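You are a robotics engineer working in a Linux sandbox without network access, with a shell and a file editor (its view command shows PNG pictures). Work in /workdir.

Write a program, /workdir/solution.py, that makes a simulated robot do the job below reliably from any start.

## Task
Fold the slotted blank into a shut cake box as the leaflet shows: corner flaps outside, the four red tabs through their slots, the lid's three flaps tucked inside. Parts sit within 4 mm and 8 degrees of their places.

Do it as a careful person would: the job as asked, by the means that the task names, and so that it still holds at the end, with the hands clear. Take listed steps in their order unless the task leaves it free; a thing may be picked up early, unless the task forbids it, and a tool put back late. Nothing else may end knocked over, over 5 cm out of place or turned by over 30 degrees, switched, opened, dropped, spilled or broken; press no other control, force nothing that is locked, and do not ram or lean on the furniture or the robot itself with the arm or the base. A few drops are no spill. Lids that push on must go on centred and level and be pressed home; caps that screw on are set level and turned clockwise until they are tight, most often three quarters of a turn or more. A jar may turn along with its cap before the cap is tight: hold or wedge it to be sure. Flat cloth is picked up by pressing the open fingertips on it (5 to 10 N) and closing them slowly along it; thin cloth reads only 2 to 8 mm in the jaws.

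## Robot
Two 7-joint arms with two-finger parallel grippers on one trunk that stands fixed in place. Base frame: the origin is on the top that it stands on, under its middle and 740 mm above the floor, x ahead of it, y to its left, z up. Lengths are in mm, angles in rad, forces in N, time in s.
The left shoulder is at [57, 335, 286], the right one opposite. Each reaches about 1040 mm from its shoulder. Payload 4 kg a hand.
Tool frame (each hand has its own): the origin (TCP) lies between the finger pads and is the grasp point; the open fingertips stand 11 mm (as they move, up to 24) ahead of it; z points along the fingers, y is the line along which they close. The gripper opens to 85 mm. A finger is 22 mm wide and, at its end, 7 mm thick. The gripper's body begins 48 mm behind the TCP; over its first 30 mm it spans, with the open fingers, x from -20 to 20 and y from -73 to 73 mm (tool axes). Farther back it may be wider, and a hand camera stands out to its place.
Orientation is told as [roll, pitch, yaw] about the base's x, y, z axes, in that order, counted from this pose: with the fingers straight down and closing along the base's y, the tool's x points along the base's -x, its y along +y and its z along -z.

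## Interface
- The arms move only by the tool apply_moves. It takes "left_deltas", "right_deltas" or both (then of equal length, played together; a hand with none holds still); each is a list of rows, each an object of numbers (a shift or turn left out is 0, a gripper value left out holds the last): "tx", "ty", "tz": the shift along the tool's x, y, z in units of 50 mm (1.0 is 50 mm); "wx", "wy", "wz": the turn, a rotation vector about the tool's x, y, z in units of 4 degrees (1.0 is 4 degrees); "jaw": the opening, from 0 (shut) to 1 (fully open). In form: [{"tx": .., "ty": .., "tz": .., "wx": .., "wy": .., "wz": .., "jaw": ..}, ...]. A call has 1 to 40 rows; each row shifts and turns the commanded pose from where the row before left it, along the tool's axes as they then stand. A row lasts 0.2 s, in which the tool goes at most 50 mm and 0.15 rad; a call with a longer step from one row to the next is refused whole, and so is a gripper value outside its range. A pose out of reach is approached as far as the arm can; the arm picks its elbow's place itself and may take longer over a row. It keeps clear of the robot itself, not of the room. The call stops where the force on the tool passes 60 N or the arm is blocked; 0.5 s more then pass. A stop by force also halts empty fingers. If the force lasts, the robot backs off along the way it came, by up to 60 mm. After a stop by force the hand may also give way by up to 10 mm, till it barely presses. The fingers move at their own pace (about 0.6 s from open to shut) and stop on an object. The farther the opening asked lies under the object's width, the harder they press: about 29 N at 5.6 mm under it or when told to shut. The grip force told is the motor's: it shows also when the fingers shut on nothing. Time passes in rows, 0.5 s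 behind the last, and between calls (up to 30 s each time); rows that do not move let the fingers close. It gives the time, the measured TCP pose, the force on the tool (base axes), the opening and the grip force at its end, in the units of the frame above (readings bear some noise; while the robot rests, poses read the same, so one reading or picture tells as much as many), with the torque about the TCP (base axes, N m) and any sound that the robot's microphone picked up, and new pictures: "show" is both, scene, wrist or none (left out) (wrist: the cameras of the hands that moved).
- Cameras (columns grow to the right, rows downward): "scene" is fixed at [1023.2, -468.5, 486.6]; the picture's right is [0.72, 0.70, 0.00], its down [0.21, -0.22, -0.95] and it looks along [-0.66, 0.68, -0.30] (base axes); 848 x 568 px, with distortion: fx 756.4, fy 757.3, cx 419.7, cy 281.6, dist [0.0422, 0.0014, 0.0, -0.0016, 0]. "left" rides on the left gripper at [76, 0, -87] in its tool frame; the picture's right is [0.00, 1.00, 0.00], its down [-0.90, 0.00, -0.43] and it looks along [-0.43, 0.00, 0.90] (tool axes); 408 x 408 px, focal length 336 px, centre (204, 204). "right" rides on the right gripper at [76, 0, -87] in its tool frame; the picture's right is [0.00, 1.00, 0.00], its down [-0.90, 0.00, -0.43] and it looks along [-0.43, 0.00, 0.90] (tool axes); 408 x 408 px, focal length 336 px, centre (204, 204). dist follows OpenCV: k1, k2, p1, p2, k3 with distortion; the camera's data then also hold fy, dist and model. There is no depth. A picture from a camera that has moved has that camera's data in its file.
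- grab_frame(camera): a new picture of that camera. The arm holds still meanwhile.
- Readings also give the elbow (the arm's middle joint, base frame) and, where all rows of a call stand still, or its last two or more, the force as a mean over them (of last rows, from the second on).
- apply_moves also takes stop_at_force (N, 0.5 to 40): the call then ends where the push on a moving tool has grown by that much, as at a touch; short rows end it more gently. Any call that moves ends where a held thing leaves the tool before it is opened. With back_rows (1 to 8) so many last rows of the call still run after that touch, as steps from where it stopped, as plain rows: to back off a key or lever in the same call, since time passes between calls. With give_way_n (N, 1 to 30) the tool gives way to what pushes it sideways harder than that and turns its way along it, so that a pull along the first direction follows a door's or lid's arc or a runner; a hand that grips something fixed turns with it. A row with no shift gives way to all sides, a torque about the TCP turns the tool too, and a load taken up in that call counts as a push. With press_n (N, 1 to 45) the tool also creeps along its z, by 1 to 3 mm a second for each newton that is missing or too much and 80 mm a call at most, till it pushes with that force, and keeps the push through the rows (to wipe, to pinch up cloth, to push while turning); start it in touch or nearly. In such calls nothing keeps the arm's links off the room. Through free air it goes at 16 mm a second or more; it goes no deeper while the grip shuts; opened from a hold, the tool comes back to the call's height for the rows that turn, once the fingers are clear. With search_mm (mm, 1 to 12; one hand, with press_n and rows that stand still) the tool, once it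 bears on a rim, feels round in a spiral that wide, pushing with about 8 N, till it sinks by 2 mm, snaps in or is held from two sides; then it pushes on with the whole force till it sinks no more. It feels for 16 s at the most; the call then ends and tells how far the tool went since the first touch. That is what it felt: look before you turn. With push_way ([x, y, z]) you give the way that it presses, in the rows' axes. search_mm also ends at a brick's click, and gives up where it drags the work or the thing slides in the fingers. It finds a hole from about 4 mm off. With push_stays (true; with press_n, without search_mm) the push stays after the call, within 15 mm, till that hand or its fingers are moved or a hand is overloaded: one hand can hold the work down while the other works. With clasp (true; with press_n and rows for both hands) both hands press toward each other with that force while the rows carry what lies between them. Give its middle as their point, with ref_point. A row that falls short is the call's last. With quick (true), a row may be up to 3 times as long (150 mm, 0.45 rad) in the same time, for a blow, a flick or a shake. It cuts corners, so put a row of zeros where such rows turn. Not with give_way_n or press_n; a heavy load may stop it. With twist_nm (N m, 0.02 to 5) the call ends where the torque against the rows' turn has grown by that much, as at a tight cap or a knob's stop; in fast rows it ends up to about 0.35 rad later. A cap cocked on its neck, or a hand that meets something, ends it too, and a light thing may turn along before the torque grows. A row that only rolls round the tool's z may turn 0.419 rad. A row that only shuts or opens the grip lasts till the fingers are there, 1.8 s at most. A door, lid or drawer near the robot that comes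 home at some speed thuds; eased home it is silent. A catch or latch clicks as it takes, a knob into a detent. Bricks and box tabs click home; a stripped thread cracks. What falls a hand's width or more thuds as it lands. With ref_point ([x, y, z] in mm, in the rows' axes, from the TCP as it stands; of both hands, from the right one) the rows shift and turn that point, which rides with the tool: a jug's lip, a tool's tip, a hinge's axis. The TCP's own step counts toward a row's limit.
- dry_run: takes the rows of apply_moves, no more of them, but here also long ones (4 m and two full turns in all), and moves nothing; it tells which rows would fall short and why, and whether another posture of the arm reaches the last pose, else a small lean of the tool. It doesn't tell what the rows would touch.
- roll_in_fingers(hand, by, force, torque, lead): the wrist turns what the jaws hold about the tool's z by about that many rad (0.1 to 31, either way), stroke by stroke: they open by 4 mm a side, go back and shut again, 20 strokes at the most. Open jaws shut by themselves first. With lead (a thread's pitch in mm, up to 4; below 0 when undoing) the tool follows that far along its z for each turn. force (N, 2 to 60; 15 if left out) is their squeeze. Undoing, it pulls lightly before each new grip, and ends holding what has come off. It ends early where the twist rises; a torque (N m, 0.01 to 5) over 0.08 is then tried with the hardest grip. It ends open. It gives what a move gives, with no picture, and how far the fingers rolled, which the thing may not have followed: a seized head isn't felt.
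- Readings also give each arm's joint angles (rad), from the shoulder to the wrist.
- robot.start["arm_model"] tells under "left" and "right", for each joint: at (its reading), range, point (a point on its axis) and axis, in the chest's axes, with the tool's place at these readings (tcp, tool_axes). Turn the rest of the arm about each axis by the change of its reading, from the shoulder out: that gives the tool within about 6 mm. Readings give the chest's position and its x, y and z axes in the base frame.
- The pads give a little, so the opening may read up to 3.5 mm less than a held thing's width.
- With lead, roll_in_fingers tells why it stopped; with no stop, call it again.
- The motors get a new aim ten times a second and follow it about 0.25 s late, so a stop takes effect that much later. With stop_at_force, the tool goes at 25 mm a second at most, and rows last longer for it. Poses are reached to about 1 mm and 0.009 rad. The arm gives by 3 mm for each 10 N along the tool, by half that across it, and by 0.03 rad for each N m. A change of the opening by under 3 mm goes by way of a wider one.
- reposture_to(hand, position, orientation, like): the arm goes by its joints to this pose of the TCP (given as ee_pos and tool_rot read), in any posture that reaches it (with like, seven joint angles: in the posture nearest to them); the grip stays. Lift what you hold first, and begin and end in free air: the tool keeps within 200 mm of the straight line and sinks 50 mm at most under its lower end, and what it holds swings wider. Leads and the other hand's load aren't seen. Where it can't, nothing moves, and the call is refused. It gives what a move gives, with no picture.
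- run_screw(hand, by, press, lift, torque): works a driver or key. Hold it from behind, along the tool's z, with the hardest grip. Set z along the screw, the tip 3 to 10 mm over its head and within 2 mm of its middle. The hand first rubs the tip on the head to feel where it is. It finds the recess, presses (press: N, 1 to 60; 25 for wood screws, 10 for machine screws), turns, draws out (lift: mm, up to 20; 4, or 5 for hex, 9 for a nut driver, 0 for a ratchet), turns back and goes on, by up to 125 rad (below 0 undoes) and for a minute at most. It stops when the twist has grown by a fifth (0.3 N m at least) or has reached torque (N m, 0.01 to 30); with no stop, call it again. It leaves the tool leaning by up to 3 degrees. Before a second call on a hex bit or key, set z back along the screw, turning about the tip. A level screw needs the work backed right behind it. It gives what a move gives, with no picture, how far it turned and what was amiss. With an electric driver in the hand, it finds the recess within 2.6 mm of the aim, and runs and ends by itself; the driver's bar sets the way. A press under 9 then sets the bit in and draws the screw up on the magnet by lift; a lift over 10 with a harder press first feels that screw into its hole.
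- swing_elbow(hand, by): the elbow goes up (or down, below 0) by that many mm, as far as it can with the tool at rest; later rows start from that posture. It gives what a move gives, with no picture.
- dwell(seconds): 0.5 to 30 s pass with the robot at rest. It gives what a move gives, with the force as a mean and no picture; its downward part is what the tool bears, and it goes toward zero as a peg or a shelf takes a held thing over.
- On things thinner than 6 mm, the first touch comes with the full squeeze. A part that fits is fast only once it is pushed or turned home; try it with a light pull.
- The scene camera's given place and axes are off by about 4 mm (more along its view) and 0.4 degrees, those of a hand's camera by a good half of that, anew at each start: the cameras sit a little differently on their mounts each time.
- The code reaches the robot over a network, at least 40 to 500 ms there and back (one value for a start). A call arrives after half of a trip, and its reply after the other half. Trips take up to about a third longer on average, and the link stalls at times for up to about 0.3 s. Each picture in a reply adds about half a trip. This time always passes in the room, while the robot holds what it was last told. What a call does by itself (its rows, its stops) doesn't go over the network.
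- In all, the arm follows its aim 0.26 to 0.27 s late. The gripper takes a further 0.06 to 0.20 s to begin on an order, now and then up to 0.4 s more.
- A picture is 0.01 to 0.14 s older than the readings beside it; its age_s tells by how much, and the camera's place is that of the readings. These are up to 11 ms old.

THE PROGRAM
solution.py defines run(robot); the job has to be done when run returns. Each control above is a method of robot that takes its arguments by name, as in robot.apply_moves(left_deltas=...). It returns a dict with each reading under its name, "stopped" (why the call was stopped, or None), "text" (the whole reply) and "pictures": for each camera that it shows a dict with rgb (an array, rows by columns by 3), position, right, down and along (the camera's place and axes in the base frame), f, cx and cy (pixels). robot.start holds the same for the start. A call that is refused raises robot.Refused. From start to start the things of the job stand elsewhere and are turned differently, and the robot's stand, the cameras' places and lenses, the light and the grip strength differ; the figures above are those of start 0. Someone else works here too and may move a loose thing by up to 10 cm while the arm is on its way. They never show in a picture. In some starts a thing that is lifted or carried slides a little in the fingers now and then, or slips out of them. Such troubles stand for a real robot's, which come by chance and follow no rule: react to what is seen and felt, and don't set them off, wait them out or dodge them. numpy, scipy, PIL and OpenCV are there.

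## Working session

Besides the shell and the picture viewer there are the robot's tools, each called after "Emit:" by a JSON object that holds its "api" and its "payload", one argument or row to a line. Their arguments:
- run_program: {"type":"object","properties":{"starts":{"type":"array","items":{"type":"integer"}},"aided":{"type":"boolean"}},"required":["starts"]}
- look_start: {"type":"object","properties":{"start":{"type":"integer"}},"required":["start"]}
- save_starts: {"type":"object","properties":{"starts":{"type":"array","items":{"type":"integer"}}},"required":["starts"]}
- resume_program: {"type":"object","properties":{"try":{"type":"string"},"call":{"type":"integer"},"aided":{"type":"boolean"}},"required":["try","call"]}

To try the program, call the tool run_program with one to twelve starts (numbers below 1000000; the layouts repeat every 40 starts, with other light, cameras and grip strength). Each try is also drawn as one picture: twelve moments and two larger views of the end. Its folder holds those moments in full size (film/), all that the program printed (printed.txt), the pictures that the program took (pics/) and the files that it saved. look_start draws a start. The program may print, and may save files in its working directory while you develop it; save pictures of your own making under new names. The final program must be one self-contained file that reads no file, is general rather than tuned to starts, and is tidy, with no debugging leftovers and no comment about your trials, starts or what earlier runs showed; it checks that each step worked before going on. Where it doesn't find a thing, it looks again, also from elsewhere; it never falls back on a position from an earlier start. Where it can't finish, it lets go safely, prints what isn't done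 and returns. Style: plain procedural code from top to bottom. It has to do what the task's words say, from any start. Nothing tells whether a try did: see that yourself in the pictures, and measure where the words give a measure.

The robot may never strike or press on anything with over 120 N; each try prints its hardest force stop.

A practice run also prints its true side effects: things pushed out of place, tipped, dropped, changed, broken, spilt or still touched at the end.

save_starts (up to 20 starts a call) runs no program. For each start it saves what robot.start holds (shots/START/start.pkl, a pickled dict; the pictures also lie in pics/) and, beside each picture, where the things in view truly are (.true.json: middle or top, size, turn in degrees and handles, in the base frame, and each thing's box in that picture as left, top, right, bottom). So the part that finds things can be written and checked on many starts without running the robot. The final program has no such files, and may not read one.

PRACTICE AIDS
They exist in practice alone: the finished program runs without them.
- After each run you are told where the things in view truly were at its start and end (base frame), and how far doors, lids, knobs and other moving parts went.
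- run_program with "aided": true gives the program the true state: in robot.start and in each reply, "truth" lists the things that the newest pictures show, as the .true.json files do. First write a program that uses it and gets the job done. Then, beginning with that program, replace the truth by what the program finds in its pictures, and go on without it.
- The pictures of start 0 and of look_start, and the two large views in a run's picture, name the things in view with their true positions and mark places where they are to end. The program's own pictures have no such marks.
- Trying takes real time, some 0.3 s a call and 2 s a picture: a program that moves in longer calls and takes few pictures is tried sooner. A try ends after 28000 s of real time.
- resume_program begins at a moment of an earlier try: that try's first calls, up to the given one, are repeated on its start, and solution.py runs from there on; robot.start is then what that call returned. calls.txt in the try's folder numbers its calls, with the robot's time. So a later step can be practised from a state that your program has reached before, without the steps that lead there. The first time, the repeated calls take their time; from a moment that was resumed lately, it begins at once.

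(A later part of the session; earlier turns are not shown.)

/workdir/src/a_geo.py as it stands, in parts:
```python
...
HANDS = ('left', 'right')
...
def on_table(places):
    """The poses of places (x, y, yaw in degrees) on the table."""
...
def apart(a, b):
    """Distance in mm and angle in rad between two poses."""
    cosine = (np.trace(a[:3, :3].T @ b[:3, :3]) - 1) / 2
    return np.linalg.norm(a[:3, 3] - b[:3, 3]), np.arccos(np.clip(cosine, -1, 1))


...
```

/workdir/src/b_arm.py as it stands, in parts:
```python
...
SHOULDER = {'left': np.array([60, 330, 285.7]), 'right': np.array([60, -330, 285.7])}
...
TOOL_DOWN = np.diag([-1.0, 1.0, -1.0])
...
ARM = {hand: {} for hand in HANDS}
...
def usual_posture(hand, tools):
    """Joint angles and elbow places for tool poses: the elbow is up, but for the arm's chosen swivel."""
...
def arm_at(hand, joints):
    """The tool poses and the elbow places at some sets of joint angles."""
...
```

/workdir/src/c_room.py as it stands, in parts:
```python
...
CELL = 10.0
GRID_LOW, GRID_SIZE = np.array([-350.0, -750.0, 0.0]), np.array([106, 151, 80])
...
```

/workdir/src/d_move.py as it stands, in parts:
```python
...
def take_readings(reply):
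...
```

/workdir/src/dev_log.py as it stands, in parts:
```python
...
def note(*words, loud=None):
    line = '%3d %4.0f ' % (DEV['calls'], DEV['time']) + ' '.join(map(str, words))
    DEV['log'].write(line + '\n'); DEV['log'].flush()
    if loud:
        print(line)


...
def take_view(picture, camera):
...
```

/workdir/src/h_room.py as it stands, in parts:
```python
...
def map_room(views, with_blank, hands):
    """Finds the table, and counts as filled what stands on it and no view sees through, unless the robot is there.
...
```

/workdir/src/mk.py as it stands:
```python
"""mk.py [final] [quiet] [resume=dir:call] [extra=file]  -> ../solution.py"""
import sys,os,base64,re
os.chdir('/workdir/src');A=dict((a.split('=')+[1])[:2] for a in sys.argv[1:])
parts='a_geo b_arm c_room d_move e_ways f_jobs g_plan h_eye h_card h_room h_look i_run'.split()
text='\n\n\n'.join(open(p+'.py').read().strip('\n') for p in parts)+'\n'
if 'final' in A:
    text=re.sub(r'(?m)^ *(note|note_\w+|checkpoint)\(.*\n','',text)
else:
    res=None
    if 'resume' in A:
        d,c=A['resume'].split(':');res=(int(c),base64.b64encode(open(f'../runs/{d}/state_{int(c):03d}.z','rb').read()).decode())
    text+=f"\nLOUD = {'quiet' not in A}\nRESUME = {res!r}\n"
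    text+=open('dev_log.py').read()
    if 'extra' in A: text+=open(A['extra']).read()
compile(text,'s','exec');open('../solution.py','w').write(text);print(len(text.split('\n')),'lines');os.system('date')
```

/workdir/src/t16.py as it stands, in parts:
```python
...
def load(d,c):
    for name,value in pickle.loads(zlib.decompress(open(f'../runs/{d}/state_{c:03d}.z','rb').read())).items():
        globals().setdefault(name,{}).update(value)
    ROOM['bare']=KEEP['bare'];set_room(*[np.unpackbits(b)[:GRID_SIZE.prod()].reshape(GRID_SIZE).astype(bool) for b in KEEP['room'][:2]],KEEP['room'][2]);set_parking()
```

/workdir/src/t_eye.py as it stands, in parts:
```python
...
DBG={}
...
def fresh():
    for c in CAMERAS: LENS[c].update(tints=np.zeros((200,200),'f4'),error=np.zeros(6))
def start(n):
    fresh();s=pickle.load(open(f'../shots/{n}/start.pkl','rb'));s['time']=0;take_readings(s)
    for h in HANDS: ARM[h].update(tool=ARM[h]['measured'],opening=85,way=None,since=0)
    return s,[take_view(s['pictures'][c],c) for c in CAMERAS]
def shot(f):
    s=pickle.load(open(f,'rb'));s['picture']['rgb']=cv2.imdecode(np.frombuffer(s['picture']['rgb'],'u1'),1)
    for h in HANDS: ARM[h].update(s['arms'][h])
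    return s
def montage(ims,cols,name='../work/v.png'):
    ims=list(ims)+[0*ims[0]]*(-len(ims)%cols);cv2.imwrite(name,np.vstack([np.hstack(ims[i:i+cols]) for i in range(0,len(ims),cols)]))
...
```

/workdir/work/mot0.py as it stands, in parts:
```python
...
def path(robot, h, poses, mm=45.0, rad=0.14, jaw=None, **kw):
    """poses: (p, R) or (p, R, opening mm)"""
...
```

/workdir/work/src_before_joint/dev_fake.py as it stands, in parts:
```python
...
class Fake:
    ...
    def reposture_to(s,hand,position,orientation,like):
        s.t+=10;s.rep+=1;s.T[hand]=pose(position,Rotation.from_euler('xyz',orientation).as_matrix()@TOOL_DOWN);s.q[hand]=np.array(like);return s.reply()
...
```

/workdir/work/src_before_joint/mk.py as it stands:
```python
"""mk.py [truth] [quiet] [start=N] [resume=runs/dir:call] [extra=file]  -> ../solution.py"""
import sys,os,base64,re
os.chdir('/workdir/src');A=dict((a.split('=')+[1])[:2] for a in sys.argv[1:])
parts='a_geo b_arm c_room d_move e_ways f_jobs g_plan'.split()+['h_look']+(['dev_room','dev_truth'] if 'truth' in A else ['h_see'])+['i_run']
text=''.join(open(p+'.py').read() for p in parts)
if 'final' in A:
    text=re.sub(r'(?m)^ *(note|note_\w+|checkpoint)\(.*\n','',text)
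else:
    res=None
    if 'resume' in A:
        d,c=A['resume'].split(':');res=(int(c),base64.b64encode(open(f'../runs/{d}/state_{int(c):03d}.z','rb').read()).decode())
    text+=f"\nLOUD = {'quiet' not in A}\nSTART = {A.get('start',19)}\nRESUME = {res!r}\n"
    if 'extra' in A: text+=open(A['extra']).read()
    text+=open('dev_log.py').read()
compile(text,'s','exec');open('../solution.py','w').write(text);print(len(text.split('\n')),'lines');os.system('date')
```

Emit:
{"api": "run_program", "payload": {
  "starts": [1,9,28,14,5,10],
  "aided": true
}}

```text
start 1: the program ran to its end; ended at 1523 s after 424 calls; force stops 0; side effects: none; picture: runs/039_start1/film.png
truly, at the start (base frame, mm): sturdy cake box middle [237.0, -346.0, 1.0], turned -128.0 degrees; green staff t-shirt middle [399.0, 176.0, 44.0], its own corners (two of the hem, then the upper outer ends) [[338.0, 104.0, 4.0], [393.0, 197.0, 2.0], [433.0, 28.0, 12.0], [308.0, 170.0, 1.0]], the middle of its top edge [500.0, 232.0, 5.0], 12% lying open; sturdy cake box tuck flap middle [439.0, -506.0, 4.0], turned to 16.0 degrees (shut 90.0, open 0.0); sturdy cake box lid middle [385.0, -463.0, 1.0], turned to -0.0 degrees (shut 90.0, open 0.0); sturdy cake box right dust flap middle [331.0, -531.0, 6.0], turned to 14.0 degrees (shut 90.0, open 0.0); sturdy cake box left dust flap middle [439.0, -395.0, 6.0], turned to 14.0 degrees (shut 90.0, open 0.0); sturdy cake box back wall middle [312.0, -405.0, 1.0], turned to -0.0 degrees (shut 90.0, open 0.0); sturdy cake box back right corner flap middle [258.0, -470.0, 3.0], turned to 10.0 degrees (shut 90.0, open 0.0); sturdy cake box back right tab middle [235.0, -479.0, 8.0], turned to 16.0 degrees (shut 84.0, open 0.0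); sturdy cake box back left corner flap middle [363.0, -337.0, 3.0], turned to 10.0 degrees (shut 90.0, open 0.0); sturdy cake box back left tab middle [366.0, -313.0, 8.0], turned to 16.0 degrees (shut 84.0, open 0.0); sturdy cake box right wall middle [174.0, -426.0, 9.0], turned to 14.0 degrees (shut 90.0, open 0.0); cake box leaflet middle [625.0, -225.0, 133.0], turned -44.0 degrees; sturdy cake box left wall middle [301.0, -266.0, 9.0], turned to 14.0 degrees (shut 90.0, open 0.0)
truly, at the end (base frame, mm): sturdy cake box middle [264.0, -280.0, 1.0], turned -170.0 degrees; sturdy cake box lid middle [265.0, -281.0, 67.0], turned to 90.0 degrees (shut 90.0, open 0.0); sturdy cake box left dust flap middle [328.0, -270.0, 46.0], turned to 95.0 degrees (shut 90.0, open 0.0); sturdy cake box tuck flap middle [254.0, -222.0, 57.0], turned to 89.6 degrees (shut 90.0, open 0.0); sturdy cake box left wall middle [332.0, -269.0, 35.0], turned to 90.3 degrees (shut 90.0, open 0.0); sturdy cake box front left corner flap middle [327.0, -222.0, 33.0], turned to 88.4 degrees (shut 90.0, open 0.0); sturdy cake box front wall middle [254.0, -220.0, 34.0], turned to 89.8 degrees (shut 90.0, open 0.0); sturdy cake box back wall middle [275.0, -340.0, 34.0], turned to 90.5 degrees (shut 90.0, open 0.0); sturdy cake box right wall middle [197.0, -292.0, 35.0], turned to 90.9 degrees (shut 90.0, open 0.0); green staff t-shirt middle [399.0, 176.0, 44.0], its own corners (two of the hem, then the upper outer ends) [[338.0, 104.0, 4.0], [393.0, 197.0, 2.0], [433.0, 28.0, 12.0], [308.0, 170.0, 1.0]], the middle of its top edge [500.0, 232.0, 5.0], 12% lying open; sturdy cake box front right corner flap middle [186.0, -246.0, 33.0], turned to 88.9 degrees (shut 90.0, open 0.0);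 cake box leaflet middle [625.0, -225.0, 133.0], turned -44.0 degrees
truly, parts that move: sturdy cake box tuck flap turns from 90 (shut) to 0 (open) degrees: 16 at the start, 16 to 156.9 on the way, 89.6 at the end; sturdy cake box lid turns from 90 (shut) to 0 (open) degrees: -0 at the start, -0.2 to 90 on the way, 90 at the end; sturdy cake box right dust flap turns from 90 (shut) to 0 (open) degrees: 14 at the start, 14 to 161.4 on the way, 94.8 at the end; sturdy cake box left dust flap turns from 90 (shut) to 0 (open) degrees: 14 at the start, 14 to 161.9 on the way, 95 at the end; sturdy cake box back wall turns from 90 (shut) to 0 (open) degrees: -0 at the start, -0.5 to 90.6 on the way, 90.5 at the end; sturdy cake box back right corner flap turns from 90 (shut) to 0 (open) degrees: 10 at the start, 6.6 to 91.1 on the way, 89.4 at the end; sturdy cake box back right tab turns from 84 (shut) to 0 (open) degrees: 16 at the start, 16 to 171.4 on the way, 88.4 at the end; sturdy cake box back left corner flap turns from 90 (shut) to 0 (open) degrees: 10 at the start, 1.1 to 97.2 on the way, 89.5 at the end
The box is folded and shut.
424 1522 end t0 fw90 bw90 l89 tf87 lw87 ldf93 flcf90 flt88 blcf90 blt88 rw92 rdf94 frcf90 frt88 brcf90 brt84

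start 9: the program ran to its end; ended at 35 s after 7 calls; force stops 0; side effects: pressed on finishing shelves with the arm or base; picture: runs/039_start9/film.png
truly, at the start (base frame, mm): sturdy cake box middle [184.0, -228.0, 1.0], turned 172.0 degrees; green staff t-shirt middle [328.0, 247.0, 44.0], its own corners (two of the hem, then the upper outer ends) [[268.0, 175.0, 4.0], [322.0, 268.0, 2.0], [363.0, 99.0, 12.0], [237.0, 240.0, 1.0]], the middle of its top edge [429.0, 302.0, 5.0], 12% lying open; sturdy cake box left dust flap middle [242.0, -427.0, 6.0], turned to 14.0 degrees (shut 90.0, open 0.0); sturdy cake box back left tab middle [277.0, -323.0, 8.0], turned to 16.0 degrees (shut 84.0, open 0.0); sturdy cake box back left corner flap middle [254.0, -332.0, 3.0], turned to 10.0 degrees (shut 90.0, open 0.0); cake box leaflet middle [549.0, -169.0, 133.0], turned -37.0 degrees; sturdy cake box left wall middle [285.0, -243.0, 9.0], turned to 14.0 degrees (shut 90.0, open 0.0); sturdy cake box tuck flap middle [146.0, -483.0, 4.0], turned to 16.0 degrees (shut 90.0, open 0.0); sturdy cake box lid middle [156.0, -414.0, 1.0], turned to -0.0 degrees (shut 90.0, open 0.0); sturdy cake box back wall middle [170.0, -321.0, 1.0], turned to -0.0 degrees (shut 90.0, open 0.0); sturdy cake box front left tab middle [300.0, -166.0, 12.0], turned to 16.0 degrees (shut 84.0, open 0.0)
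truly, at the end (base frame, mm): sturdy cake box middle [184.0, -228.0, 1.0], turned 172.0 degrees; green staff t-shirt middle [328.0, 247.0, 44.0], its own corners (two of the hem, then the upper outer ends) [[268.0, 175.0, 4.0], [322.0, 268.0, 2.0], [363.0, 99.0, 12.0], [237.0, 240.0, 1.0]], the middle of its top edge [429.0, 302.0, 5.0], 12% lying open; sturdy cake box left wall middle [285.0, -243.0, 9.0], turned to 14.0 degrees (shut 90.0, open 0.0); sturdy cake box back left tab middle [277.0, -323.0, 8.0], turned to 16.0 degrees (shut 84.0, open 0.0); sturdy cake box front left tab middle [300.0, -166.0, 12.0], turned to 16.0 degrees (shut 84.0, open 0.0); sturdy cake box front left corner flap middle [281.0, -149.0, 10.0], turned to 10.0 degrees (shut 90.0, open 0.0); sturdy cake box back left corner flap middle [254.0, -332.0, 3.0], turned to 10.0 degrees (shut 90.0, open 0.0); cake box leaflet middle [549.0, -169.0, 133.0], turned -37.0 degrees; sturdy cake box front wall middle [198.0, -135.0, 8.0], turned to 12.0 degrees (shut 90.0, open 0.0); sturdy cake box back wall middle [170.0, -321.0, 1.0], turned to -0.0 degrees (shut 90.0, open 0.0); sturdy cake box left dust flap middle [242.0, -427.0, 6.0], turned to 14.0 degrees (shut 90.0, open 0.0); sturdy cake box lid middle [156.0, -414.0, 1.0], turned to -0.0 degrees (shut 90.0, open 0.0); sturdy cake box right wall middle [83.0, -213.0, 9.0], turned to 14.0 degrees (shut 90.0, open 0.0); sturdy cake box front right corner flap middle [114.0, -124.0, 10.0], turned to 10.0 degrees (shut 90.0, open 0.0); sturdy cake box back right corner flap middle [87.0, -308.0, 3.0], turned to 10.0 degrees (shut 90.0, open 0.0); sturdy cake box front right tab middle [91.0, -135.0, 12.0], turned to 16.0 degrees (shut 84.0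, open 0.0)
truly, parts that move: sturdy cake box left dust flap turns from 90 (shut) to 0 (open) degrees: 14 at the start, 14 to 14 on the way, 14 at the end; sturdy cake box back left tab turns from 84 (shut) to 0 (open) degrees: 16 at the start, 16 to 16 on the way, 16 at the end; sturdy cake box back left corner flap turns from 90 (shut) to 0 (open) degrees: 10 at the start, 10 to 10 on the way, 10 at the end; sturdy cake box left wall turns from 90 (shut) to 0 (open) degrees: 14 at the start, 14 to 14 on the way, 14 at the end; sturdy cake box tuck flap turns from 90 (shut) to 0 (open) degrees: 16 at the start, 16 to 16 on the way, 16 at the end; sturdy cake box lid turns from 90 (shut) to 0 (open) degrees: -0 at the start, -0 to -0 on the way, -0 at the end; sturdy cake box back wall turns from 90 (shut) to 0 (open) degrees: -0 at the start, -0 to -0 on the way, -0 at the end; sturdy cake box front left tab turns from 84 (shut) to 0 (open) degrees: 16 at the start, 16 to 16 on the way, 16 at the end
Not done: the left arm was stopped: stopped (left hand): the arm was blocked (upper arm on something outside); the commanded pose is now the measured one

start 28: the program ran to its end; ended at 1505 s after 532 calls; force stops 0; side effects: none; picture: runs/039_start28/film.png
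truly, at the start (base frame, mm): sturdy cake box middle [8.0, -147.0, 1.0], turned -29.0 degrees; cake box leaflet middle [302.0, -343.0, 133.0], turned -91.0 degrees; green staff t-shirt middle [457.0, 93.0, 44.0], its own corners (two of the hem, then the upper outer ends) [[363.0, 85.0, 4.0], [467.0, 112.0, 2.0], [376.0, -36.0, 12.0], [388.0, 152.0, 1.0]], the middle of its top edge [567.0, 61.0, 5.0], 12% lying open; sturdy cake box right dust flap middle [175.0, -25.0, 6.0], turned to 14.0 degrees (shut 90.0, open 0.0)
truly, at the end (base frame, mm): sturdy cake box middle [94.0, 171.0, 62.0], turned 46.0 degrees; cake box leaflet middle [302.0, -343.0, 133.0], turned -91.0 degrees; sturdy cake box front right corner flap middle [120.0, 244.0, 108.0], turned to 89.2 degrees (shut 90.0, open 0.0); sturdy cake box front wall middle [70.0, 194.0, 122.0], turned to 90.5 degrees (shut 90.0, open 0.0); sturdy cake box right wall middle [118.0, 244.0, 61.0], turned to 90.2 degrees (shut 90.0, open 0.0); sturdy cake box back right tab middle [141.0, 246.0, 27.0], turned to 88.1 degrees (shut 84.0, open 0.0); green staff t-shirt middle [457.0, 93.0, 44.0], its own corners (two of the hem, then the upper outer ends) [[363.0, 85.0, 4.0], [467.0, 112.0, 2.0], [376.0, -36.0, 12.0], [388.0, 152.0, 1.0]], the middle of its top edge [567.0, 61.0, 5.0], 12% lying open; sturdy cake box back right corner flap middle [127.0, 250.0, 11.0], turned to 48.7 degrees (shut 90.0, open 0.0); sturdy cake box front left corner flap middle [21.0, 143.0, 108.0], turned to 89.2 degrees (shut 90.0, open 0.0); sturdy cake box right dust flap middle [64.0, 321.0, 6.0], turned to 14.0 degrees (shut 90.0, open 0.0); sturdy cake box back wall middle [70.0, 194.0, 1.0], turned to 90.5 degrees (shut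 90.0, open 0.0); sturdy cake box left wall middle [22.0, 146.0, 61.0], turned to 91.9 degrees (shut 90.0, open 0.0); sturdy cake box back left tab middle [35.0, 137.0, 31.0], turned to 88.0 degrees (shut 84.0, open 0.0); sturdy cake box back left corner flap middle [21.0, 142.0, 15.0], turned to 90.3 degrees (shut 90.0, open 0.0)
truly, parts that move: sturdy cake box right dust flap turns from 90 (shut) to 0 (open) degrees: 14 at the start, 14 to 14 on the way, 14 at the end; sturdy cake box tuck flap turns from 90 (shut) to 0 (open) degrees: 16 at the start, 16 to 16 on the way, 16 at the end; sturdy cake box back right tab turns from 84 (shut) to 0 (open) degrees: 16 at the start, 16 to 172 on the way, 88.1 at the end; sturdy cake box right wall turns from 90 (shut) to 0 (open) degrees: 14 at the start, 14 to 164.4 on the way, 90.2 at the end; sturdy cake box back right corner flap turns from 90 (shut) to 0 (open) degrees: 10 at the start, 4.3 to 95.9 on the way, 48.7 at the end; sturdy cake box front right tab turns from 84 (shut) to 0 (open) degrees: 16 at the start, 16 to 172 on the way, 88.7 at the end; sturdy cake box front right corner flap turns from 90 (shut) to 0 (open) degrees: 10 at the start, -1.2 to 90.8 on the way, 89.2 at the end; sturdy cake box lid turns from 90 (shut) to 0 (open) degrees: -0 at the start, -0.1 to 0.2 on the way, 0.2 at the end
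407 1233 TROUBLE the blank is not where it was
422 1266 TROUBLE the blank is not where it was
437 1297 TROUBLE the blank is not where it was
452 1326 TROUBLE the blank is not where it was
466 1360 TROUBLE the blank is not where it was
481 1393 TROUBLE the blank is not where it was
496 1424 TROUBLE the blank is not where it was
511 1459 TROUBLE the blank is not where it was
527 1493 TROUBLE the blank is not where it was
Not done: the blank is not where it was
532 1505 end t90 fw90 bw90 l0 tf15 lw92 ldf14 flcf90 flt85 blcf90 blt88 rw98 rdf14 frcf90 frt86 brcf50 brt82

start 14: the program ran to its end; ended at 541 s after 139 calls; force stops 0; side effects: none; picture: runs/039_start14/film.png
truly, at the start (base frame, mm): sturdy cake box middle [53.0, 130.0, 1.0], turned 175.0 degrees; sturdy cake box back left tab middle [151.0, 40.0, 8.0], turned to 16.0 degrees (shut 84.0, open 0.0); sturdy cake box left wall middle [155.0, 121.0, 9.0], turned to 14.0 degrees (shut 90.0, open 0.0); sturdy cake box back left corner flap middle [129.0, 29.0, 3.0], turned to 10.0 degrees (shut 90.0, open 0.0); sturdy cake box front left tab middle [165.0, 198.0, 12.0], turned to 16.0 degrees (shut 84.0, open 0.0); sturdy cake box left dust flap middle [122.0, -65.0, 6.0], turned to 14.0 degrees (shut 90.0, open 0.0); sturdy cake box front left corner flap middle [146.0, 214.0, 10.0], turned to 10.0 degrees (shut 90.0, open 0.0)
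truly, at the end (base frame, mm): sturdy cake box middle [44.0, -142.0, 1.0], turned -85.0 degrees; sturdy cake box right dust flap middle [240.0, -212.0, 6.0], turned to 14.0 degrees (shut 90.0, open 0.0); sturdy cake box tuck flap middle [301.0, -119.0, 3.0], turned to 16.0 degrees (shut 90.0, open 0.0); sturdy cake box lid middle [231.0, -125.0, 1.0], turned to -0.0 degrees (shut 90.0, open 0.0); sturdy cake box back right tab middle [134.0, -240.0, 8.0], turned to 16.0 degrees (shut 84.0, open 0.0); sturdy cake box back right corner flap middle [145.0, -218.0, 3.0], turned to 10.0 degrees (shut 90.0, open 0.0); sturdy cake box back wall middle [138.0, -134.0, 1.0], turned to -0.0 degrees (shut 90.0, open 0.0); sturdy cake box left dust flap middle [224.0, -39.0, 6.0], turned to 14.0 degrees (shut 90.0, open 0.0); sturdy cake box right wall middle [50.0, -211.0, 35.0], turned to 89.8 degrees (shut 90.0, open 0.0); sturdy cake box back left corner flap middle [129.0, -50.0, 3.0], turned to 10.0 degrees (shut 90.0, open 0.0); sturdy cake box back left tab middle [115.0, -30.0, 8.0], turned to 16.0 degrees (shut 84.0, open 0.0); sturdy cake box left wall middle [38.0, -74.0, 35.0], turned to 89.8 degrees (shut 90.0, open 0.0)
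truly, parts that move: sturdy cake box back left tab turns from 84 (shut) to 0 (open) degrees: 16 at the start, 16 to 16 on the way, 16 at the end; sturdy cake box left wall turns from 90 (shut) to 0 (open) degrees: 14 at the start, 13.9 to 164.3 on the way, 89.8 at the end; sturdy cake box back left corner flap turns from 90 (shut) to 0 (open) degrees: 10 at the start, 10 to 10 on the way, 10 at the end; sturdy cake box front left tab turns from 84 (shut) to 0 (open) degrees: 16 at the start, 16 to 172 on the way, 89.6 at the end; sturdy cake box left dust flap turns from 90 (shut) to 0 (open) degrees: 14 at the start, 14 to 14 on the way, 14 at the end; sturdy cake box front left corner flap turns from 90 (shut) to 0 (open) degrees: 10 at the start, -0.9 to 10 on the way, 5.2 at the end; sturdy cake box front wall turns from 90 (shut) to 0 (open) degrees: 12 at the start, 8.9 to 12 on the way, 10.2 at the end; sturdy cake box back wall turns from 90 (shut) to 0 (open) degrees: -0 at the start, -0 to 0.2 on the way, -0 at the end
136  535 TROUBLE the left hand was stopped: stopped in row 5 (left hand): the arm was blocked (arm near the other arm); the commanded pose is now the measured one
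Not done: the left hand was stopped: out of reach
139  541 end t0 fw9 bw0 l0 tf16 lw90 ldf15 flcf6 flt89 blcf8 blt13 rw92 rdf14 frcf8 frt92 brcf11 brt18

start 5: the program ran to its end; ended at 1817 s after 569 calls; force stops 0; side effects: none; picture: runs/039_start5/film.png
truly, at the start (base frame, mm): sturdy cake box middle [218.0, 10.0, 1.0], turned 172.0 degrees; cake box leaflet middle [478.0, -235.0, 133.0], turned -83.0 degrees; sturdy cake box back left tab middle [312.0, -84.0, 8.0], turned to 16.0 degrees (shut 84.0, open 0.0); green staff t-shirt middle [607.0, 243.0, 44.0], its own corners (two of the hem, then the upper outer ends) [[513.0, 235.0, 4.0], [617.0, 262.0, 2.0], [526.0, 114.0, 12.0], [538.0, 302.0, 1.0]], the middle of its top edge [717.0, 211.0, 5.0], 12% lying open; sturdy cake box front left corner flap middle [315.0, 90.0, 10.0], turned to 10.0 degrees (shut 90.0, open 0.0); sturdy cake box front left tab middle [333.0, 73.0, 12.0], turned to 16.0 degrees (shut 84.0, open 0.0); sturdy cake box back left corner flap middle [289.0, -94.0, 3.0], turned to 10.0 degrees (shut 90.0, open 0.0); sturdy cake box left dust flap middle [278.0, -188.0, 6.0], turned to 14.0 degrees (shut 90.0, open 0.0); sturdy cake box left wall middle [319.0, -4.0, 9.0], turned to 14.0 degrees (shut 90.0, open 0.0); sturdy cake box front wall middle [231.0, 103.0, 8.0], turned to 12.0 degrees (shut 90.0, open 0.0); sturdy cake box back wall middle [205.0, -83.0, 1.0], turned to -0.0 degrees (shut 90.0, open 0.0); sturdy cake box lid middle [192.0, -176.0, 1.0], turned to -0.0 degrees (shut 90.0, open 0.0); sturdy cake box tuck flap middle [183.0, -245.0, 4.0], turned to 16.0 degrees (shut 90.0, open 0.0); sturdy cake box front right corner flap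 middle [147.0, 113.0, 10.0], turned to 10.0 degrees (shut 90.0, open 0.0); sturdy cake box front right tab middle [124.0, 102.0, 12.0], turned to 16.0 degrees (shut 84.0, open 0.0)
truly, at the end (base frame, mm): sturdy cake box lid middle [253.0, 259.0, 66.0], turned to 91.0 degrees (shut 90.0, open 0.0); sturdy cake box right dust flap middle [318.0, 271.0, 45.0], turned to 92.5 degrees (shut 90.0, open 0.0); cake box leaflet middle [478.0, -235.0, 133.0], turned -83.0 degrees; sturdy cake box right wall middle [321.0, 271.0, 35.0], turned to 90.5 degrees (shut 90.0, open 0.0); sturdy cake box front right corner flap middle [331.0, 224.0, 33.0], turned to 90.3 degrees (shut 90.0, open 0.0); sturdy cake box back right corner flap middle [316.0, 317.0, 33.0], turned to 88.8 degrees (shut 90.0, open 0.0); sturdy cake box front wall middle [264.0, 198.0, 34.0], turned to 88.5 degrees (shut 90.0, open 0.0); sturdy cake box front right tab middle [323.0, 239.0, 21.0], turned to 88.8 degrees (shut 84.0, open 0.0); sturdy cake box back wall middle [243.0, 319.0, 34.0], turned to 90.5 degrees (shut 90.0, open 0.0); sturdy cake box left wall middle [186.0, 247.0, 35.0], turned to 90.2 degrees (shut 90.0, open 0.0); green staff t-shirt middle [607.0, 243.0, 44.0], its own corners (two of the hem, then the upper outer ends) [[513.0, 235.0, 4.0], [617.0, 262.0, 2.0], [526.0, 114.0, 12.0], [538.0, 302.0, 1.0]], the middle of its top edge [717.0, 211.0, 5.0], 12% lying open
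truly, parts that move: sturdy cake box back left tab turns from 84 (shut) to 0 (open) degrees: 16 at the start, 16 to 172 on the way, 88.6 at the end; sturdy cake box front left corner flap turns from 90 (shut) to 0 (open) degrees: 10 at the start, -1.2 to 90.8 on the way, 90.4 at the end; sturdy cake box front left tab turns from 84 (shut) to 0 (open) degrees: 16 at the start, 16 to 172 on the way, 89.1 at the end; sturdy cake box back left corner flap turns from 90 (shut) to 0 (open) degrees: 10 at the start, 3.6 to 97 on the way, 89 at the end; sturdy cake box left dust flap turns from 90 (shut) to 0 (open) degrees: 14 at the start, 14 to 162.8 on the way, 95.1 at the end; sturdy cake box left wall turns from 90 (shut) to 0 (open) degrees: 14 at the start, 13.9 to 163.8 on the way, 90.2 at the end; sturdy cake box front wall turns from 90 (shut) to 0 (open) degrees: 12 at the start, 7.3 to 90.5 on the way, 88.5 at the end; sturdy cake box back wall turns from 90 (shut) to 0 (open) degrees: -0 at the start, -0.5 to 90.6 on the way, 90.5 at the end
The box is folded and shut.
569 1817 end t0 fw90 bw90 l93 tf89 lw91 ldf96 flcf90 flt87 blcf90 blt83 rw91 rdf95 frcf90 frt83 brcf90 brt88

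start 10: the program ran to its end; ended at 1445 s after 435 calls; force stops 0; side effects: none; picture: runs/039_start10/film.png
truly, at the start (base frame, mm): sturdy cake box middle [152.0, -142.0, 1.0], turned -27.0 degrees; cake box leaflet middle [457.0, -426.0, 133.0], turned -85.0 degrees; green staff t-shirt middle [607.0, 43.0, 44.0], its own corners (two of the hem, then the upper outer ends) [[513.0, 34.0, 4.0], [617.0, 61.0, 2.0], [526.0, -86.0, 12.0], [538.0, 102.0, 1.0]], the middle of its top edge [717.0, 10.0, 5.0], 12% lying open; sturdy cake box right dust flap middle [316.0, -15.0, 6.0], turned to 14.0 degrees (shut 90.0, open 0.0); sturdy cake box back right tab middle [283.0, -119.0, 8.0], turned to 16.0 degrees (shut 84.0, open 0.0); sturdy cake box back right corner flap middle [271.0, -98.0, 3.0], turned to 10.0 degrees (shut 90.0, open 0.0); sturdy cake box right wall middle [243.0, -189.0, 9.0], turned to 14.0 degrees (shut 90.0, open 0.0); sturdy cake box lid middle [239.0, 25.0, 1.0], turned to -0.0 degrees (shut 90.0, open 0.0); sturdy cake box tuck flap middle [271.0, 86.0, 4.0], turned to 16.0 degrees (shut 90.0, open 0.0); sturdy cake box back wall middle [196.0, -58.0, 1.0], turned to -0.0 degrees (shut 90.0, open 0.0)
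truly, at the end (base frame, mm): sturdy cake box lid middle [257.0, 165.0, 66.0], turned to 90.8 degrees (shut 90.0, open 0.0); sturdy cake box back wall middle [267.0, 225.0, 34.0], turned to 90.5 degrees (shut 90.0, open 0.0); sturdy cake box back right corner flap middle [335.0, 199.0, 33.0], turned to 89.5 degrees (shut 90.0, open 0.0); sturdy cake box right dust flap middle [321.0, 154.0, 46.0], turned to 94.8 degrees (shut 90.0, open 0.0); sturdy cake box right wall middle [325.0, 153.0, 35.0], turned to 90.1 degrees (shut 90.0, open 0.0); cake box leaflet middle [457.0, -426.0, 133.0], turned -85.0 degrees; sturdy cake box back left corner flap middle [195.0, 223.0, 33.0], turned to 89.4 degrees (shut 90.0, open 0.0); sturdy cake box front right corner flap middle [319.0, 106.0, 33.0], turned to 88.4 degrees (shut 90.0, open 0.0); sturdy cake box left wall middle [189.0, 177.0, 35.0], turned to 90.7 degrees (shut 90.0, open 0.0); sturdy cake box front wall middle [246.0, 105.0, 34.0], turned to 89.8 degrees (shut 90.0, open 0.0); sturdy cake box front left corner flap middle [178.0, 131.0, 33.0], turned to 88.8 degrees (shut 90.0, open 0.0)
truly, parts that move: sturdy cake box right dust flap turns from 90 (shut) to 0 (open) degrees: 14 at the start, 14 to 162 on the way, 94.8 at the end; sturdy cake box back right tab turns from 84 (shut) to 0 (open) degrees: 16 at the start, 16 to 172 on the way, 87.8 at the end; sturdy cake box back right corner flap turns from 90 (shut) to 0 (open) degrees: 10 at the start, 6.5 to 93.9 on the way, 89.5 at the end; sturdy cake box right wall turns from 90 (shut) to 0 (open) degrees: 14 at the start, 14 to 164.6 on the way, 90.1 at the end; sturdy cake box lid turns from 90 (shut) to 0 (open) degrees: -0 at the start, -0.2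 to 90.8 on the way, 90.8 at the end; sturdy cake box tuck flap turns from 90 (shut) to 0 (open) degrees: 16 at the start, 16 to 157.2 on the way, 89 at the end; sturdy cake box back wall turns from 90 (shut) to 0 (open) degrees: -0 at the start, -0.1 to 90.6 on the way, 90.5 at the end; sturdy cake box left dust flap turns from 90 (shut) to 0 (open) degrees: 14 at the start, 14 to 161.8 on the way, 94.7 at the end
The box is folded and shut.
435 1444 end t0 fw90 bw90 l94 tf86 lw92 ldf96 flcf90 flt82 blcf90 blt83 rw88 rdf94 frcf90 frt87 brcf90 brt87
```

```bash
cd /workdir/src; ./sm 039_start{1,5,10,14,28}/ 2>/dev/null | head -0; ./sm 039_start1 039_start5 039_start28 | cut -c1-700; echo; cat ../runs/039_start9/log.txt | cut -c1-170; cat ../runs/039_start9/calls.txt | tr '\n' ';'; grep -m8 "room\|posture\|route" ../runs/037_start9/log.txt
```

```text
## 039_start1 W45:rw92 W64:lw93 t80:flt91 t95:blt90 t111:brt89 > t138:frt91 o154:blcf50 o169:brcf47 F189:flcf*91 F228:frcf*91 > B271:brcf*91 > B314:blcf*91 D339:ldf95 D360:tf88 D379:rdf95 S400:090 L408:l90 {'MISFIT': 1, 'look_closer': 11, 'resync': 19} real 1769
    fw90 bw90 l90 tf90 lw90 ldf95 flcf88 flt90 blcf90 blt90 rw91 rdf95 frcf89 frt90 brcf89 brt88
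## 039_start10 W40:rw92 > W70:lw91 t90:blt89 t107:flt90 t124:brt88 t140:frt90 o160:blcf50 o182:brcf48 > F214:frcf*91 F248:flcf*91 B284:blcf*91 B324:brcf*91 D349:tf89 D367:ldf95 D388:rdf95 S409:390 L418:l91 {'MISFIT': 1, 'look_closer': 12, 'resync': 11} real 1797
    fw90 bw90 l91 tf89 lw91 ldf95 flcf89 flt89 blcf89 blt89 rw90 rdf95 frcf88 frt90 brcf90 brt88
## 039_start14 ~ ~ W54:lw92 > W83:rw91 t100:flt90 t115:frt90 > !136[the left hand was stopped: stopped in row 5 (left hand): the] {'MISFIT': 2} real 598
    fw10 bw0 l-0 tf16 lw90 ldf14 flcf5 flt90 blcf10 blt16 rw91 rdf14 frcf5 frt90 brcf10 brt16
## 039_start28 W45:rw92 > W80:lw92 t102:blt88 t120:frt89 t139:brt88 t158:flt89 o179:brcf49 o199:blcf49 > F241:flcf*91 F286:frcf*91 > B344:blcf*91 B397:brcf !407[the blank is not where it was]49 B413:brcf !422[the blank is not where it was]49 B428:brcf !437[the blank is not where it was]49 B443:brcf !452[the blank is not where it was]49 B458:brcf !466[the blank is not where it was]49 B472:brcf !481[the blank is not where it was]49 B487:brcf !496[the blank is not where it was]49 B502:brcf !511[the blank is not where it was]49 B518:brcf !527[the blank is not where it was] {'scan': 1, 'MISFIT': 10, 'look_closer': 12, 'resync': 1} real 1779
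    fw90 bw90 l0 tf16 lw92 ldf14 flcf89 flt89 blcf90 blt88 rw90 rdf14 frcf89 frt89 brcf49 brt88
## 039_start5 ~ ~ W66:rw92 W86:lw92 t106:brt89 t123:flt90 t141:blt89 t160:frt89 o177:brcf47 > o207:blcf50 F226:frcf*91 F260:flcf*91 > B308:brcf*91 > B359:blcf*91 D378:ldf96 D397:tf87 D419:rdf93 > S451:090 > F481:frcf91 > F519:flcf91 L550:l91 {'MISFIT': 4, 'look_closer': 17, 'resync': 24} real 2295
    fw88 bw90 l91 tf87 lw90 ldf95 flcf90 flt89 blcf89 blt89 rw90 rdf92 frcf90 frt89 brcf89 brt88

  0    0 room 3 views, origin in table frame [-192. -136.    0.] yaw 45
  0    0 posture left -35 True [325. 260. 320.] [-0.1  0.4 -0.9] 0.8
  0    0 posture right 0 False [ 325. -260.  320.] [-0.4  0.  -0.9] 2.3
  4   16       leg left off 0.26 [ 0.19 -0.02  0.26 -0.   -0.01  0.    0.15] stopped (left hand): the arm was blocked (upper arm on something outside); the commanded pose
1 5.4 s apply_moves;2 6.8 s apply_moves;3 11.5 s reposture_to;4 16.2 s reposture_to;5 18.4 s reposture_to;6 26.1 s reposture_to;7 34.5 s reposture_to;  0    0 room 3 views, origin in table frame [-192. -136.    0.] yaw 45
  0    0 posture left -35 True [325. 260. 320.] [-0.1  0.4 -0.9] 0.8
  0    0 posture right 0 False [ 325. -260.  320.] [-0.4  0.  -0.9] 2.3
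 23  132 room 12 views, origin in table frame [-200. -160.    0.] yaw 46
 23  132 posture left -25 True [265. 260. 320.] [-0.1  0.4 -0.9] 0.8
 23  132 posture right 0 False [ 325. -260.  320.] [-0.4  0.  -0.9] 2.3
 70  342       route left 4 4
296 1124       route right 4 6
```

```bash
cd /workdir/src; cat t12.py; python - <<'E'
from t_eye import *
import t_eye
d='039_start9';fs=sorted(glob.glob(f'../runs/{d}/shot_000*.pkl'),key=lambda f:'scene' not in f);fresh();V=[]
for f in fs: s=shot(f);V.append(take_view(s['picture'],s['camera']))
map_room(V,[],[ARM[h]['measured'][:3,3] for h in HANDS])
h='left';print(ARM[h]['joints'],ARM[h]['elbow'],ARM[h]['measured'][:3,3]);g=usual_posture(h,ARM[h]['parking']);print(g)
T=np.linalg.inv(on_table([0,0,0]));loc=lambda p:[DBG['local'][tuple(np.rint((q-GRID_LOW)/CELL).astype(int))].round() for q in p]
print('shoulder in table frame',loc([SHOULDER[h]]),'elbow',loc([ARM[h]['elbow'],g[1]]))
E
```

```text
from t_eye import *
import t_eye
t_eye.note=lambda *a,**k: a[1]=='left' and print(*a)
for n in map(int,sys.argv[1:]):
    BOX.update(place=None,shape=dict(FLAT));s,views=start(n);map_room(views,[],[ARM[h]['tool'][:3,3] for h in HANDS])
    for h in HANDS:
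        arm=ARM[h];room = trace(h, arm['joints'], arm['tool'], [(arm['tool'], FULLY_OPEN, FAST)], room='fixed')[0];z0=arm['tool'][2,3]
        for rise in np.arange(320 - arm['tool'][2, 3], 10, -20):
            path = [(pose(rise * Z) @ arm['tool'], FULLY_OPEN, FAST)];r,q=trace(h, arm['joints'], arm['tool'], path, room='fixed')
            if r >= min(room, 0.1):
                arm.update(joints=q,tool=path[0][0],measured=path[0][0],elbow=forward(h,q)[1]);break
    for h in sorted(HANDS, key=lambda hand: apart(ARM[hand]['tool'], ARM[OTHER[hand]]['parking'])[0]):
        arm=ARM[h];goal=usual_posture(h,arm['parking'])[0];dots=cKDTree([-999*Z]);t=time.time();rs=[find_route(h,arm['joints'],goal) for _ in range(5)];r=rs[0]
        if h=='left': print(n,h,arm['tool'][:3,3].round(),'q',arm['joints'].round(1),'->',goal.round(1),'gaps',posture_gaps(h,np.array([arm['joints'],goal]),dots).round(),[r and len(r) for r in rs],'%.1fs'%(time.time()-t),flush=True)
        if r: arm.update(joints=goal,tool=arm['parking'],measured=arm['parking'],elbow=forward(h,goal)[1])
posture left -35 True [325. 260. 320.] [-0.1  0.4 -0.9] 0.8
posture right 0 False [ 325. -260.  320.] [-0.4  0.  -0.9] 2.3
[ 1.92 -0.6   1.38  1.97  0.6   1.34  2.41] [147.2 542.1 637.7] [373.9 335.6 260.3]
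(array([-1.57, -0.45, -1.67,  1.74, -0.07,  1.53,  1.28]), array([ 59.93, 147.65, 664.94]))
shoulder in table frame [array([-383.,  140.,  290.])] elbow [array([-468.,  352.,  640.]), array([-256.,   12.,  660.])]
```

```bash
cd /workdir/src; ls ../runs/039_start9/film; python - <<'E'
from t_eye import *
out=[]
for n in sorted(int(os.path.basename(d)) for d in glob.glob('../shots/*')):
    s=pickle.load(open(f'../shots/{n}/start.pkl','rb'))
    for h in HANDS:
        j=np.array(s[h+'_joint angles'])
        if j[1]<0.05 and (h=='right' or n%40 in (1,3,4,6,7,9,21,22,30,36,38) or j[1]<-0.1): out.append(f'{n}{h[0]}:{j[0]:.1f},{j[1]:.1f},{j[2]:.1f}')
print(len(glob.glob('../shots/*')),' '.join(out))
fs=sorted(glob.glob('../runs/039_start9/film/*.png'));montage([cv2.resize(cv2.imread(f),(636,426)) for f in (fs[0],fs[len(fs)//2])],2)
E
```

```text
00_0s.png
01_5s.png
02_5s.png
03_11s.png
04_11s.png
05_18s.png
06_18s.png
07_26s.png
08_26s.png
09_35s.png
10_35s.png
11_35s.png
60 1l:-2.1,-0.8,-1.3 3l:-1.9,-0.8,-1.2 4l:-2.1,-0.5,-1.6 6l:-1.9,-0.8,-1.3 7l:-1.8,-0.6,-1.3 9l:1.9,-0.6,1.4 21l:-1.8,-0.6,-1.4 22l:-1.8,-0.7,-1.3 30l:-2.1,-0.7,-1.3 33r:-2.2,-0.8,-1.3 36l:1.9,-0.5,1.5 38l:-1.9,-0.5,-1.7 43l:-1.8,-0.7,-1.3 47l:-1.8,-0.6,-1.4 49l:-2.1,-0.7,-1.3 49r:-0.3,0.0,0.3 76l:-2.1,-0.6,-1.4 82l:2.1,-0.7,1.3 113r:-2.2,-0.9,-1.3 116l:-1.0,-0.3,-0.7
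```

View /workdir/work/v.png

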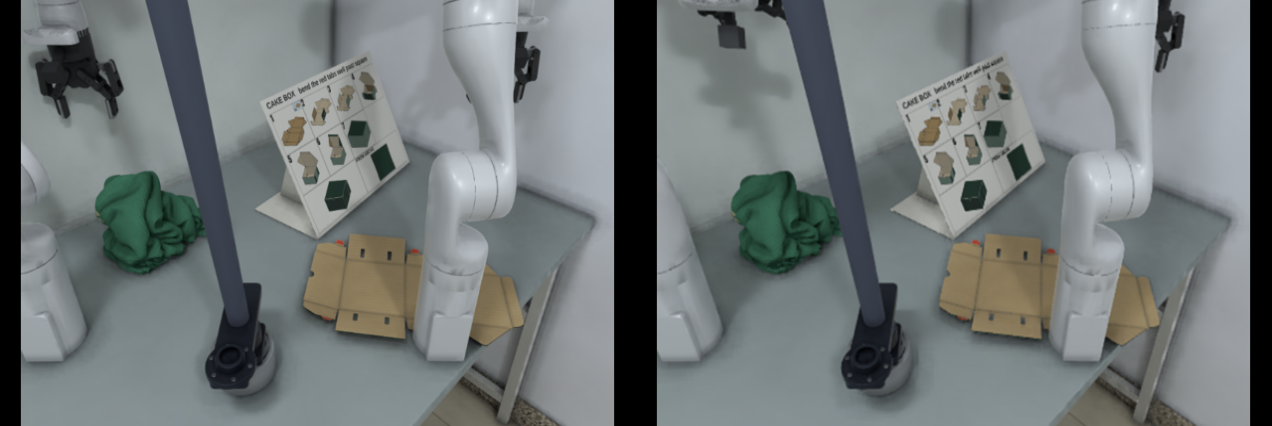

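```bash
cd /workdir/src; cat > x_probe.py <<'E'


def wake_up(robot):
    take_readings(robot.start)
    h = 'left'
    arm = ARM[h]
    q0 = arm['joints'].copy()
    def go(j1, j2):
        q = np.array([j1, j2, q0[2] + (j1 - q0[0]) * 0.874, 1.6, 0.2, 1.4, q0[6]])
        t = arm_at(h, q[None])[0][0]
        r = take_readings(robot.reposture_to(hand=h, position=t[:3, 3].tolist(), like=q.tolist(), orientation=Rotation.from_matrix(t[:3, :3] @ TOOL_DOWN).as_euler('xyz').tolist()))
        return apart(t, arm['measured'])[0], r['stopped']
    def probe(j1, j2, step, count):
        for k in range(count):
            e, s = go(j1, j2 + k * step)
            if e > 3.5 or s or k == count - 1:
                note('probe', j1, '%.2f' % (j2 + k * step), 'err %.1f' % e, arm['joints'][:3].round(3), arm['elbow'], s and 'STOP')
                break
        go(j1, j2)
    go(q0[0], -0.45)
    probe(q0[0], -0.45, 0.015, 16)
    for j1 in (1.8, 1.65, 1.5, 1.35, 1.2, 1.05, 0.9):
        note('at', j1, go(j1, -0.40), arm['joints'][:3].round(3))
        probe(j1, -0.40, -0.015, 18)
        if j1 in (1.35, 0.9): probe(j1, -0.40, 0.015, 12)


def fold_box(robot):
    pass
E
python mk.py extra=x_probe.py
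```

```text
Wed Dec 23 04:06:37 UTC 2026
2222 lines
```

Emit:
{"api": "run_program", "payload": {
  "starts": [9],
  "aided": true
}}

```text
start 9: the program ran to its end; ended at 70 s after 48 calls; force stops 0; side effects: none; picture: runs/040_start9/film.png
truly, at the start (base frame, mm): sturdy cake box middle [184.0, -228.0, 1.0], turned 172.0 degrees; green staff t-shirt middle [328.0, 247.0, 44.0], its own corners (two of the hem, then the upper outer ends) [[268.0, 175.0, 4.0], [322.0, 268.0, 2.0], [363.0, 99.0, 12.0], [237.0, 240.0, 1.0]], the middle of its top edge [429.0, 302.0, 5.0], 12% lying open; sturdy cake box left dust flap middle [242.0, -427.0, 6.0], turned to 14.0 degrees (shut 90.0, open 0.0); sturdy cake box back left tab middle [277.0, -323.0, 8.0], turned to 16.0 degrees (shut 84.0, open 0.0); sturdy cake box back left corner flap middle [254.0, -332.0, 3.0], turned to 10.0 degrees (shut 90.0, open 0.0); cake box leaflet middle [549.0, -169.0, 133.0], turned -37.0 degrees; sturdy cake box left wall middle [285.0, -243.0, 9.0], turned to 14.0 degrees (shut 90.0, open 0.0); sturdy cake box tuck flap middle [146.0, -483.0, 4.0], turned to 16.0 degrees (shut 90.0, open 0.0); sturdy cake box lid middle [156.0, -414.0, 1.0], turned to -0.0 degrees (shut 90.0, open 0.0); sturdy cake box back wall middle [170.0, -321.0, 1.0], turned to -0.0 degrees (shut 90.0, open 0.0); sturdy cake box front left tab middle [300.0, -166.0, 12.0], turned to 16.0 degrees (shut 84.0, open 0.0)
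truly, at the end (base frame, mm): sturdy cake box middle [184.0, -228.0, 1.0], turned 172.0 degrees; sturdy cake box left dust flap middle [242.0, -427.0, 6.0], turned to 14.0 degrees (shut 90.0, open 0.0); sturdy cake box back left tab middle [277.0, -323.0, 8.0], turned to 16.0 degrees (shut 84.0, open 0.0); sturdy cake box back left corner flap middle [254.0, -332.0, 3.0], turned to 10.0 degrees (shut 90.0, open 0.0); green staff t-shirt middle [328.0, 247.0, 44.0], its own corners (two of the hem, then the upper outer ends) [[268.0, 175.0, 4.0], [322.0, 268.0, 2.0], [363.0, 99.0, 12.0], [237.0, 240.0, 1.0]], the middle of its top edge [429.0, 302.0, 5.0], 12% lying open; cake box leaflet middle [549.0, -169.0, 133.0], turned -37.0 degrees; sturdy cake box left wall middle [285.0, -243.0, 9.0], turned to 14.0 degrees (shut 90.0, open 0.0); sturdy cake box tuck flap middle [146.0, -483.0, 4.0], turned to 16.0 degrees (shut 90.0, open 0.0); sturdy cake box lid middle [156.0, -414.0, 1.0], turned to -0.0 degrees (shut 90.0, open 0.0); sturdy cake box back wall middle [170.0, -321.0, 1.0], turned to -0.0 degrees (shut 90.0, open 0.0); sturdy cake box front left tab middle [300.0, -166.0, 12.0], turned to 16.0 degrees (shut 84.0, open 0.0)
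truly, parts that move: sturdy cake box left dust flap turns from 90 (shut) to 0 (open) degrees: 14 at the start, 14 to 14 on the way, 14 at the end; sturdy cake box back left tab turns from 84 (shut) to 0 (open) degrees: 16 at the start, 16 to 16 on the way, 16 at the end; sturdy cake box back left corner flap turns from 90 (shut) to 0 (open) degrees: 10 at the start, 10 to 10 on the way, 10 at the end; sturdy cake box left wall turns from 90 (shut) to 0 (open) degrees: 14 at the start, 14 to 14 on the way, 14 at the end; sturdy cake box tuck flap turns from 90 (shut) to 0 (open) degrees: 16 at the start, 16 to 16 on the way, 16 at the end; sturdy cake box lid turns from 90 (shut) to 0 (open) degrees: -0 at the start, -0 to -0 on the way, -0 at the end; sturdy cake box back wall turns from 90 (shut) to 0 (open) degrees: -0 at the start, -0 to -0 on the way, -0 at the end; sturdy cake box front left tab turns from 84 (shut) to 0 (open) degrees: 16 at the start, 16 to 16 on the way, 16 at the end
The box is folded and shut.
```

```bash
cd /workdir/runs; cat 040_start9/log.txt | cut -c1-150; cat ../work/room.py | head -40
```

```text
 12   17 probe 1.916 -0.30 err 4.0 [ 1.85 -0.35  1.32] [105.7 461.4 682.8] None
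 14   21 at 1.8 (np.float64(0.6871073233512172), None) [ 1.76 -0.43  1.23]
 25   35 probe 1.8 -0.55 err 3.3 [ 1.77 -0.57  1.24] [114.  546.3 641. ] STOP
 27   38 at 1.65 (np.float64(19.155731657119762), 'stopped (left hand): the arm was blocked (hand on something outside); the commanded pose is now the
 28   39 probe 1.65 -0.40 err 18.2 [ 1.7  -0.44  1.18] [ 90.2 500.4 669.1] STOP
 30   42 at 1.5 (np.float64(36.26419999254704), 'stopped (left hand): the arm was blocked; the commanded pose is now the measured one') [ 1.65 -0.43  
 31   44 probe 1.5 -0.40 err 36.5 [ 1.64 -0.44  1.13] [ 80.8 502.9 671.9] STOP
 33   47 at 1.35 (np.float64(53.51374345238349), 'stopped (left hand): the arm was blocked (hand on something outside); the commanded pose is now the 
 34   48 probe 1.35 -0.40 err 54.3 [ 1.58 -0.43  1.08] [ 71.4 502.7 670.1] STOP
 36   51 probe 1.35 -0.40 err 55.7 [ 1.54 -0.43  1.07] [ 64.3 498.9 669.7] STOP
 38   55 at 1.2 (np.float64(70.78591485551654), 'stopped (left hand): the arm was blocked (hand on something outside); the commanded pose is now the m
 39   56 probe 1.2 -0.40 err 70.3 [ 1.5  -0.43  1.03] [ 55. 502. 669.] STOP
 41   59 at 1.05 (np.float64(84.1382675148149), 'stopped (left hand): the arm was blocked (hand on something outside); the commanded pose is now the m
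 42   61 probe 1.05 -0.40 err 84.7 [ 1.41 -0.42  0.97] [ 42.6 495.3 672.8] STOP
 44   64 at 0.9 (np.float64(96.7440378242427), 'stopped (left hand): the arm was blocked (hand on something outside); the commanded pose is now the me
 45   65 probe 0.9 -0.40 err 96.5 [ 1.34 -0.41  0.91] [ 27.1 493.2 675.3] STOP
 47   68 probe 0.9 -0.40 err 98.0 [ 1.26 -0.4   0.86] [ 19.  485.5 672.7] STOP
import json,pickle,numpy as np,cv2
def things(s):
    th={}
    for c in ['scene','left','right']:
        for t in json.load(open(f'../shots/{s}/pics/000_{c}.true.json'))['things']: th[t['name']]=t
    return th
if __name__=='__main__':
    ims=[]
    for s in range(40):
        th=things(s);L=th.get('cake box leaflet');T=th.get('green staff t-shirt');b=th['sturdy cake box']
        o=''
        if L and T:
            a=np.radians(L['yaw']);R=np.array([[np.cos(a),-np.sin(a)],[np.sin(a),np.cos(a)]])
            o=str(np.round(R.T@(np.array(T['centre'][:2])-L['centre'][:2])))
        print(s,b['centre'][:2],b['yaw'],'L',L and (L['centre'][:2],L['yaw']),'T',T and T['centre'][:2],o)
        P=pickle.load(open(f'../shots/{s}/start.pkl','rb'))['pictures']['scene']
        xs,ys=np.meshgrid(np.arange(900,-700,-5.),np.arange(900,-900,-5.),indexing='ij')
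        X=np.stack([xs,ys,0*xs],-1)-P['position']
        z=X@P['along'];u=X@P['right']/z;v=X@P['down']/z
        u=np.where(z>0,u*P['f']+P['cx'],-1);v=v*P['f']+P['cy']
        im=cv2.remap(P['rgb'][:,:,::-1],u.astype('f4'),v.astype('f4'),cv2.INTER_LINEAR)
        f=lambda x,y:(int((900-y)/5),int((900-x)/5))
        for q in [(60,330),(60,-330),(0,0)]: cv2.circle(im,f(*q),10,(0,0,255),1)
        cv2.rectangle(im,f(520,450),f(-50,-450),(0,255,0),1)
        cv2.putText(im,str(s),(5,25),0,0.9,(0,255,255),2)
        ims.append(im)
    sel=[1,3,4,6,7,9,21,22,30,36,38,28,19,2,5]
    cv2.imwrite('v.png',np.vstack([np.hstack([ims[k] for k in sel[i*5:i*5+5]]) for i in range(3)]))
```

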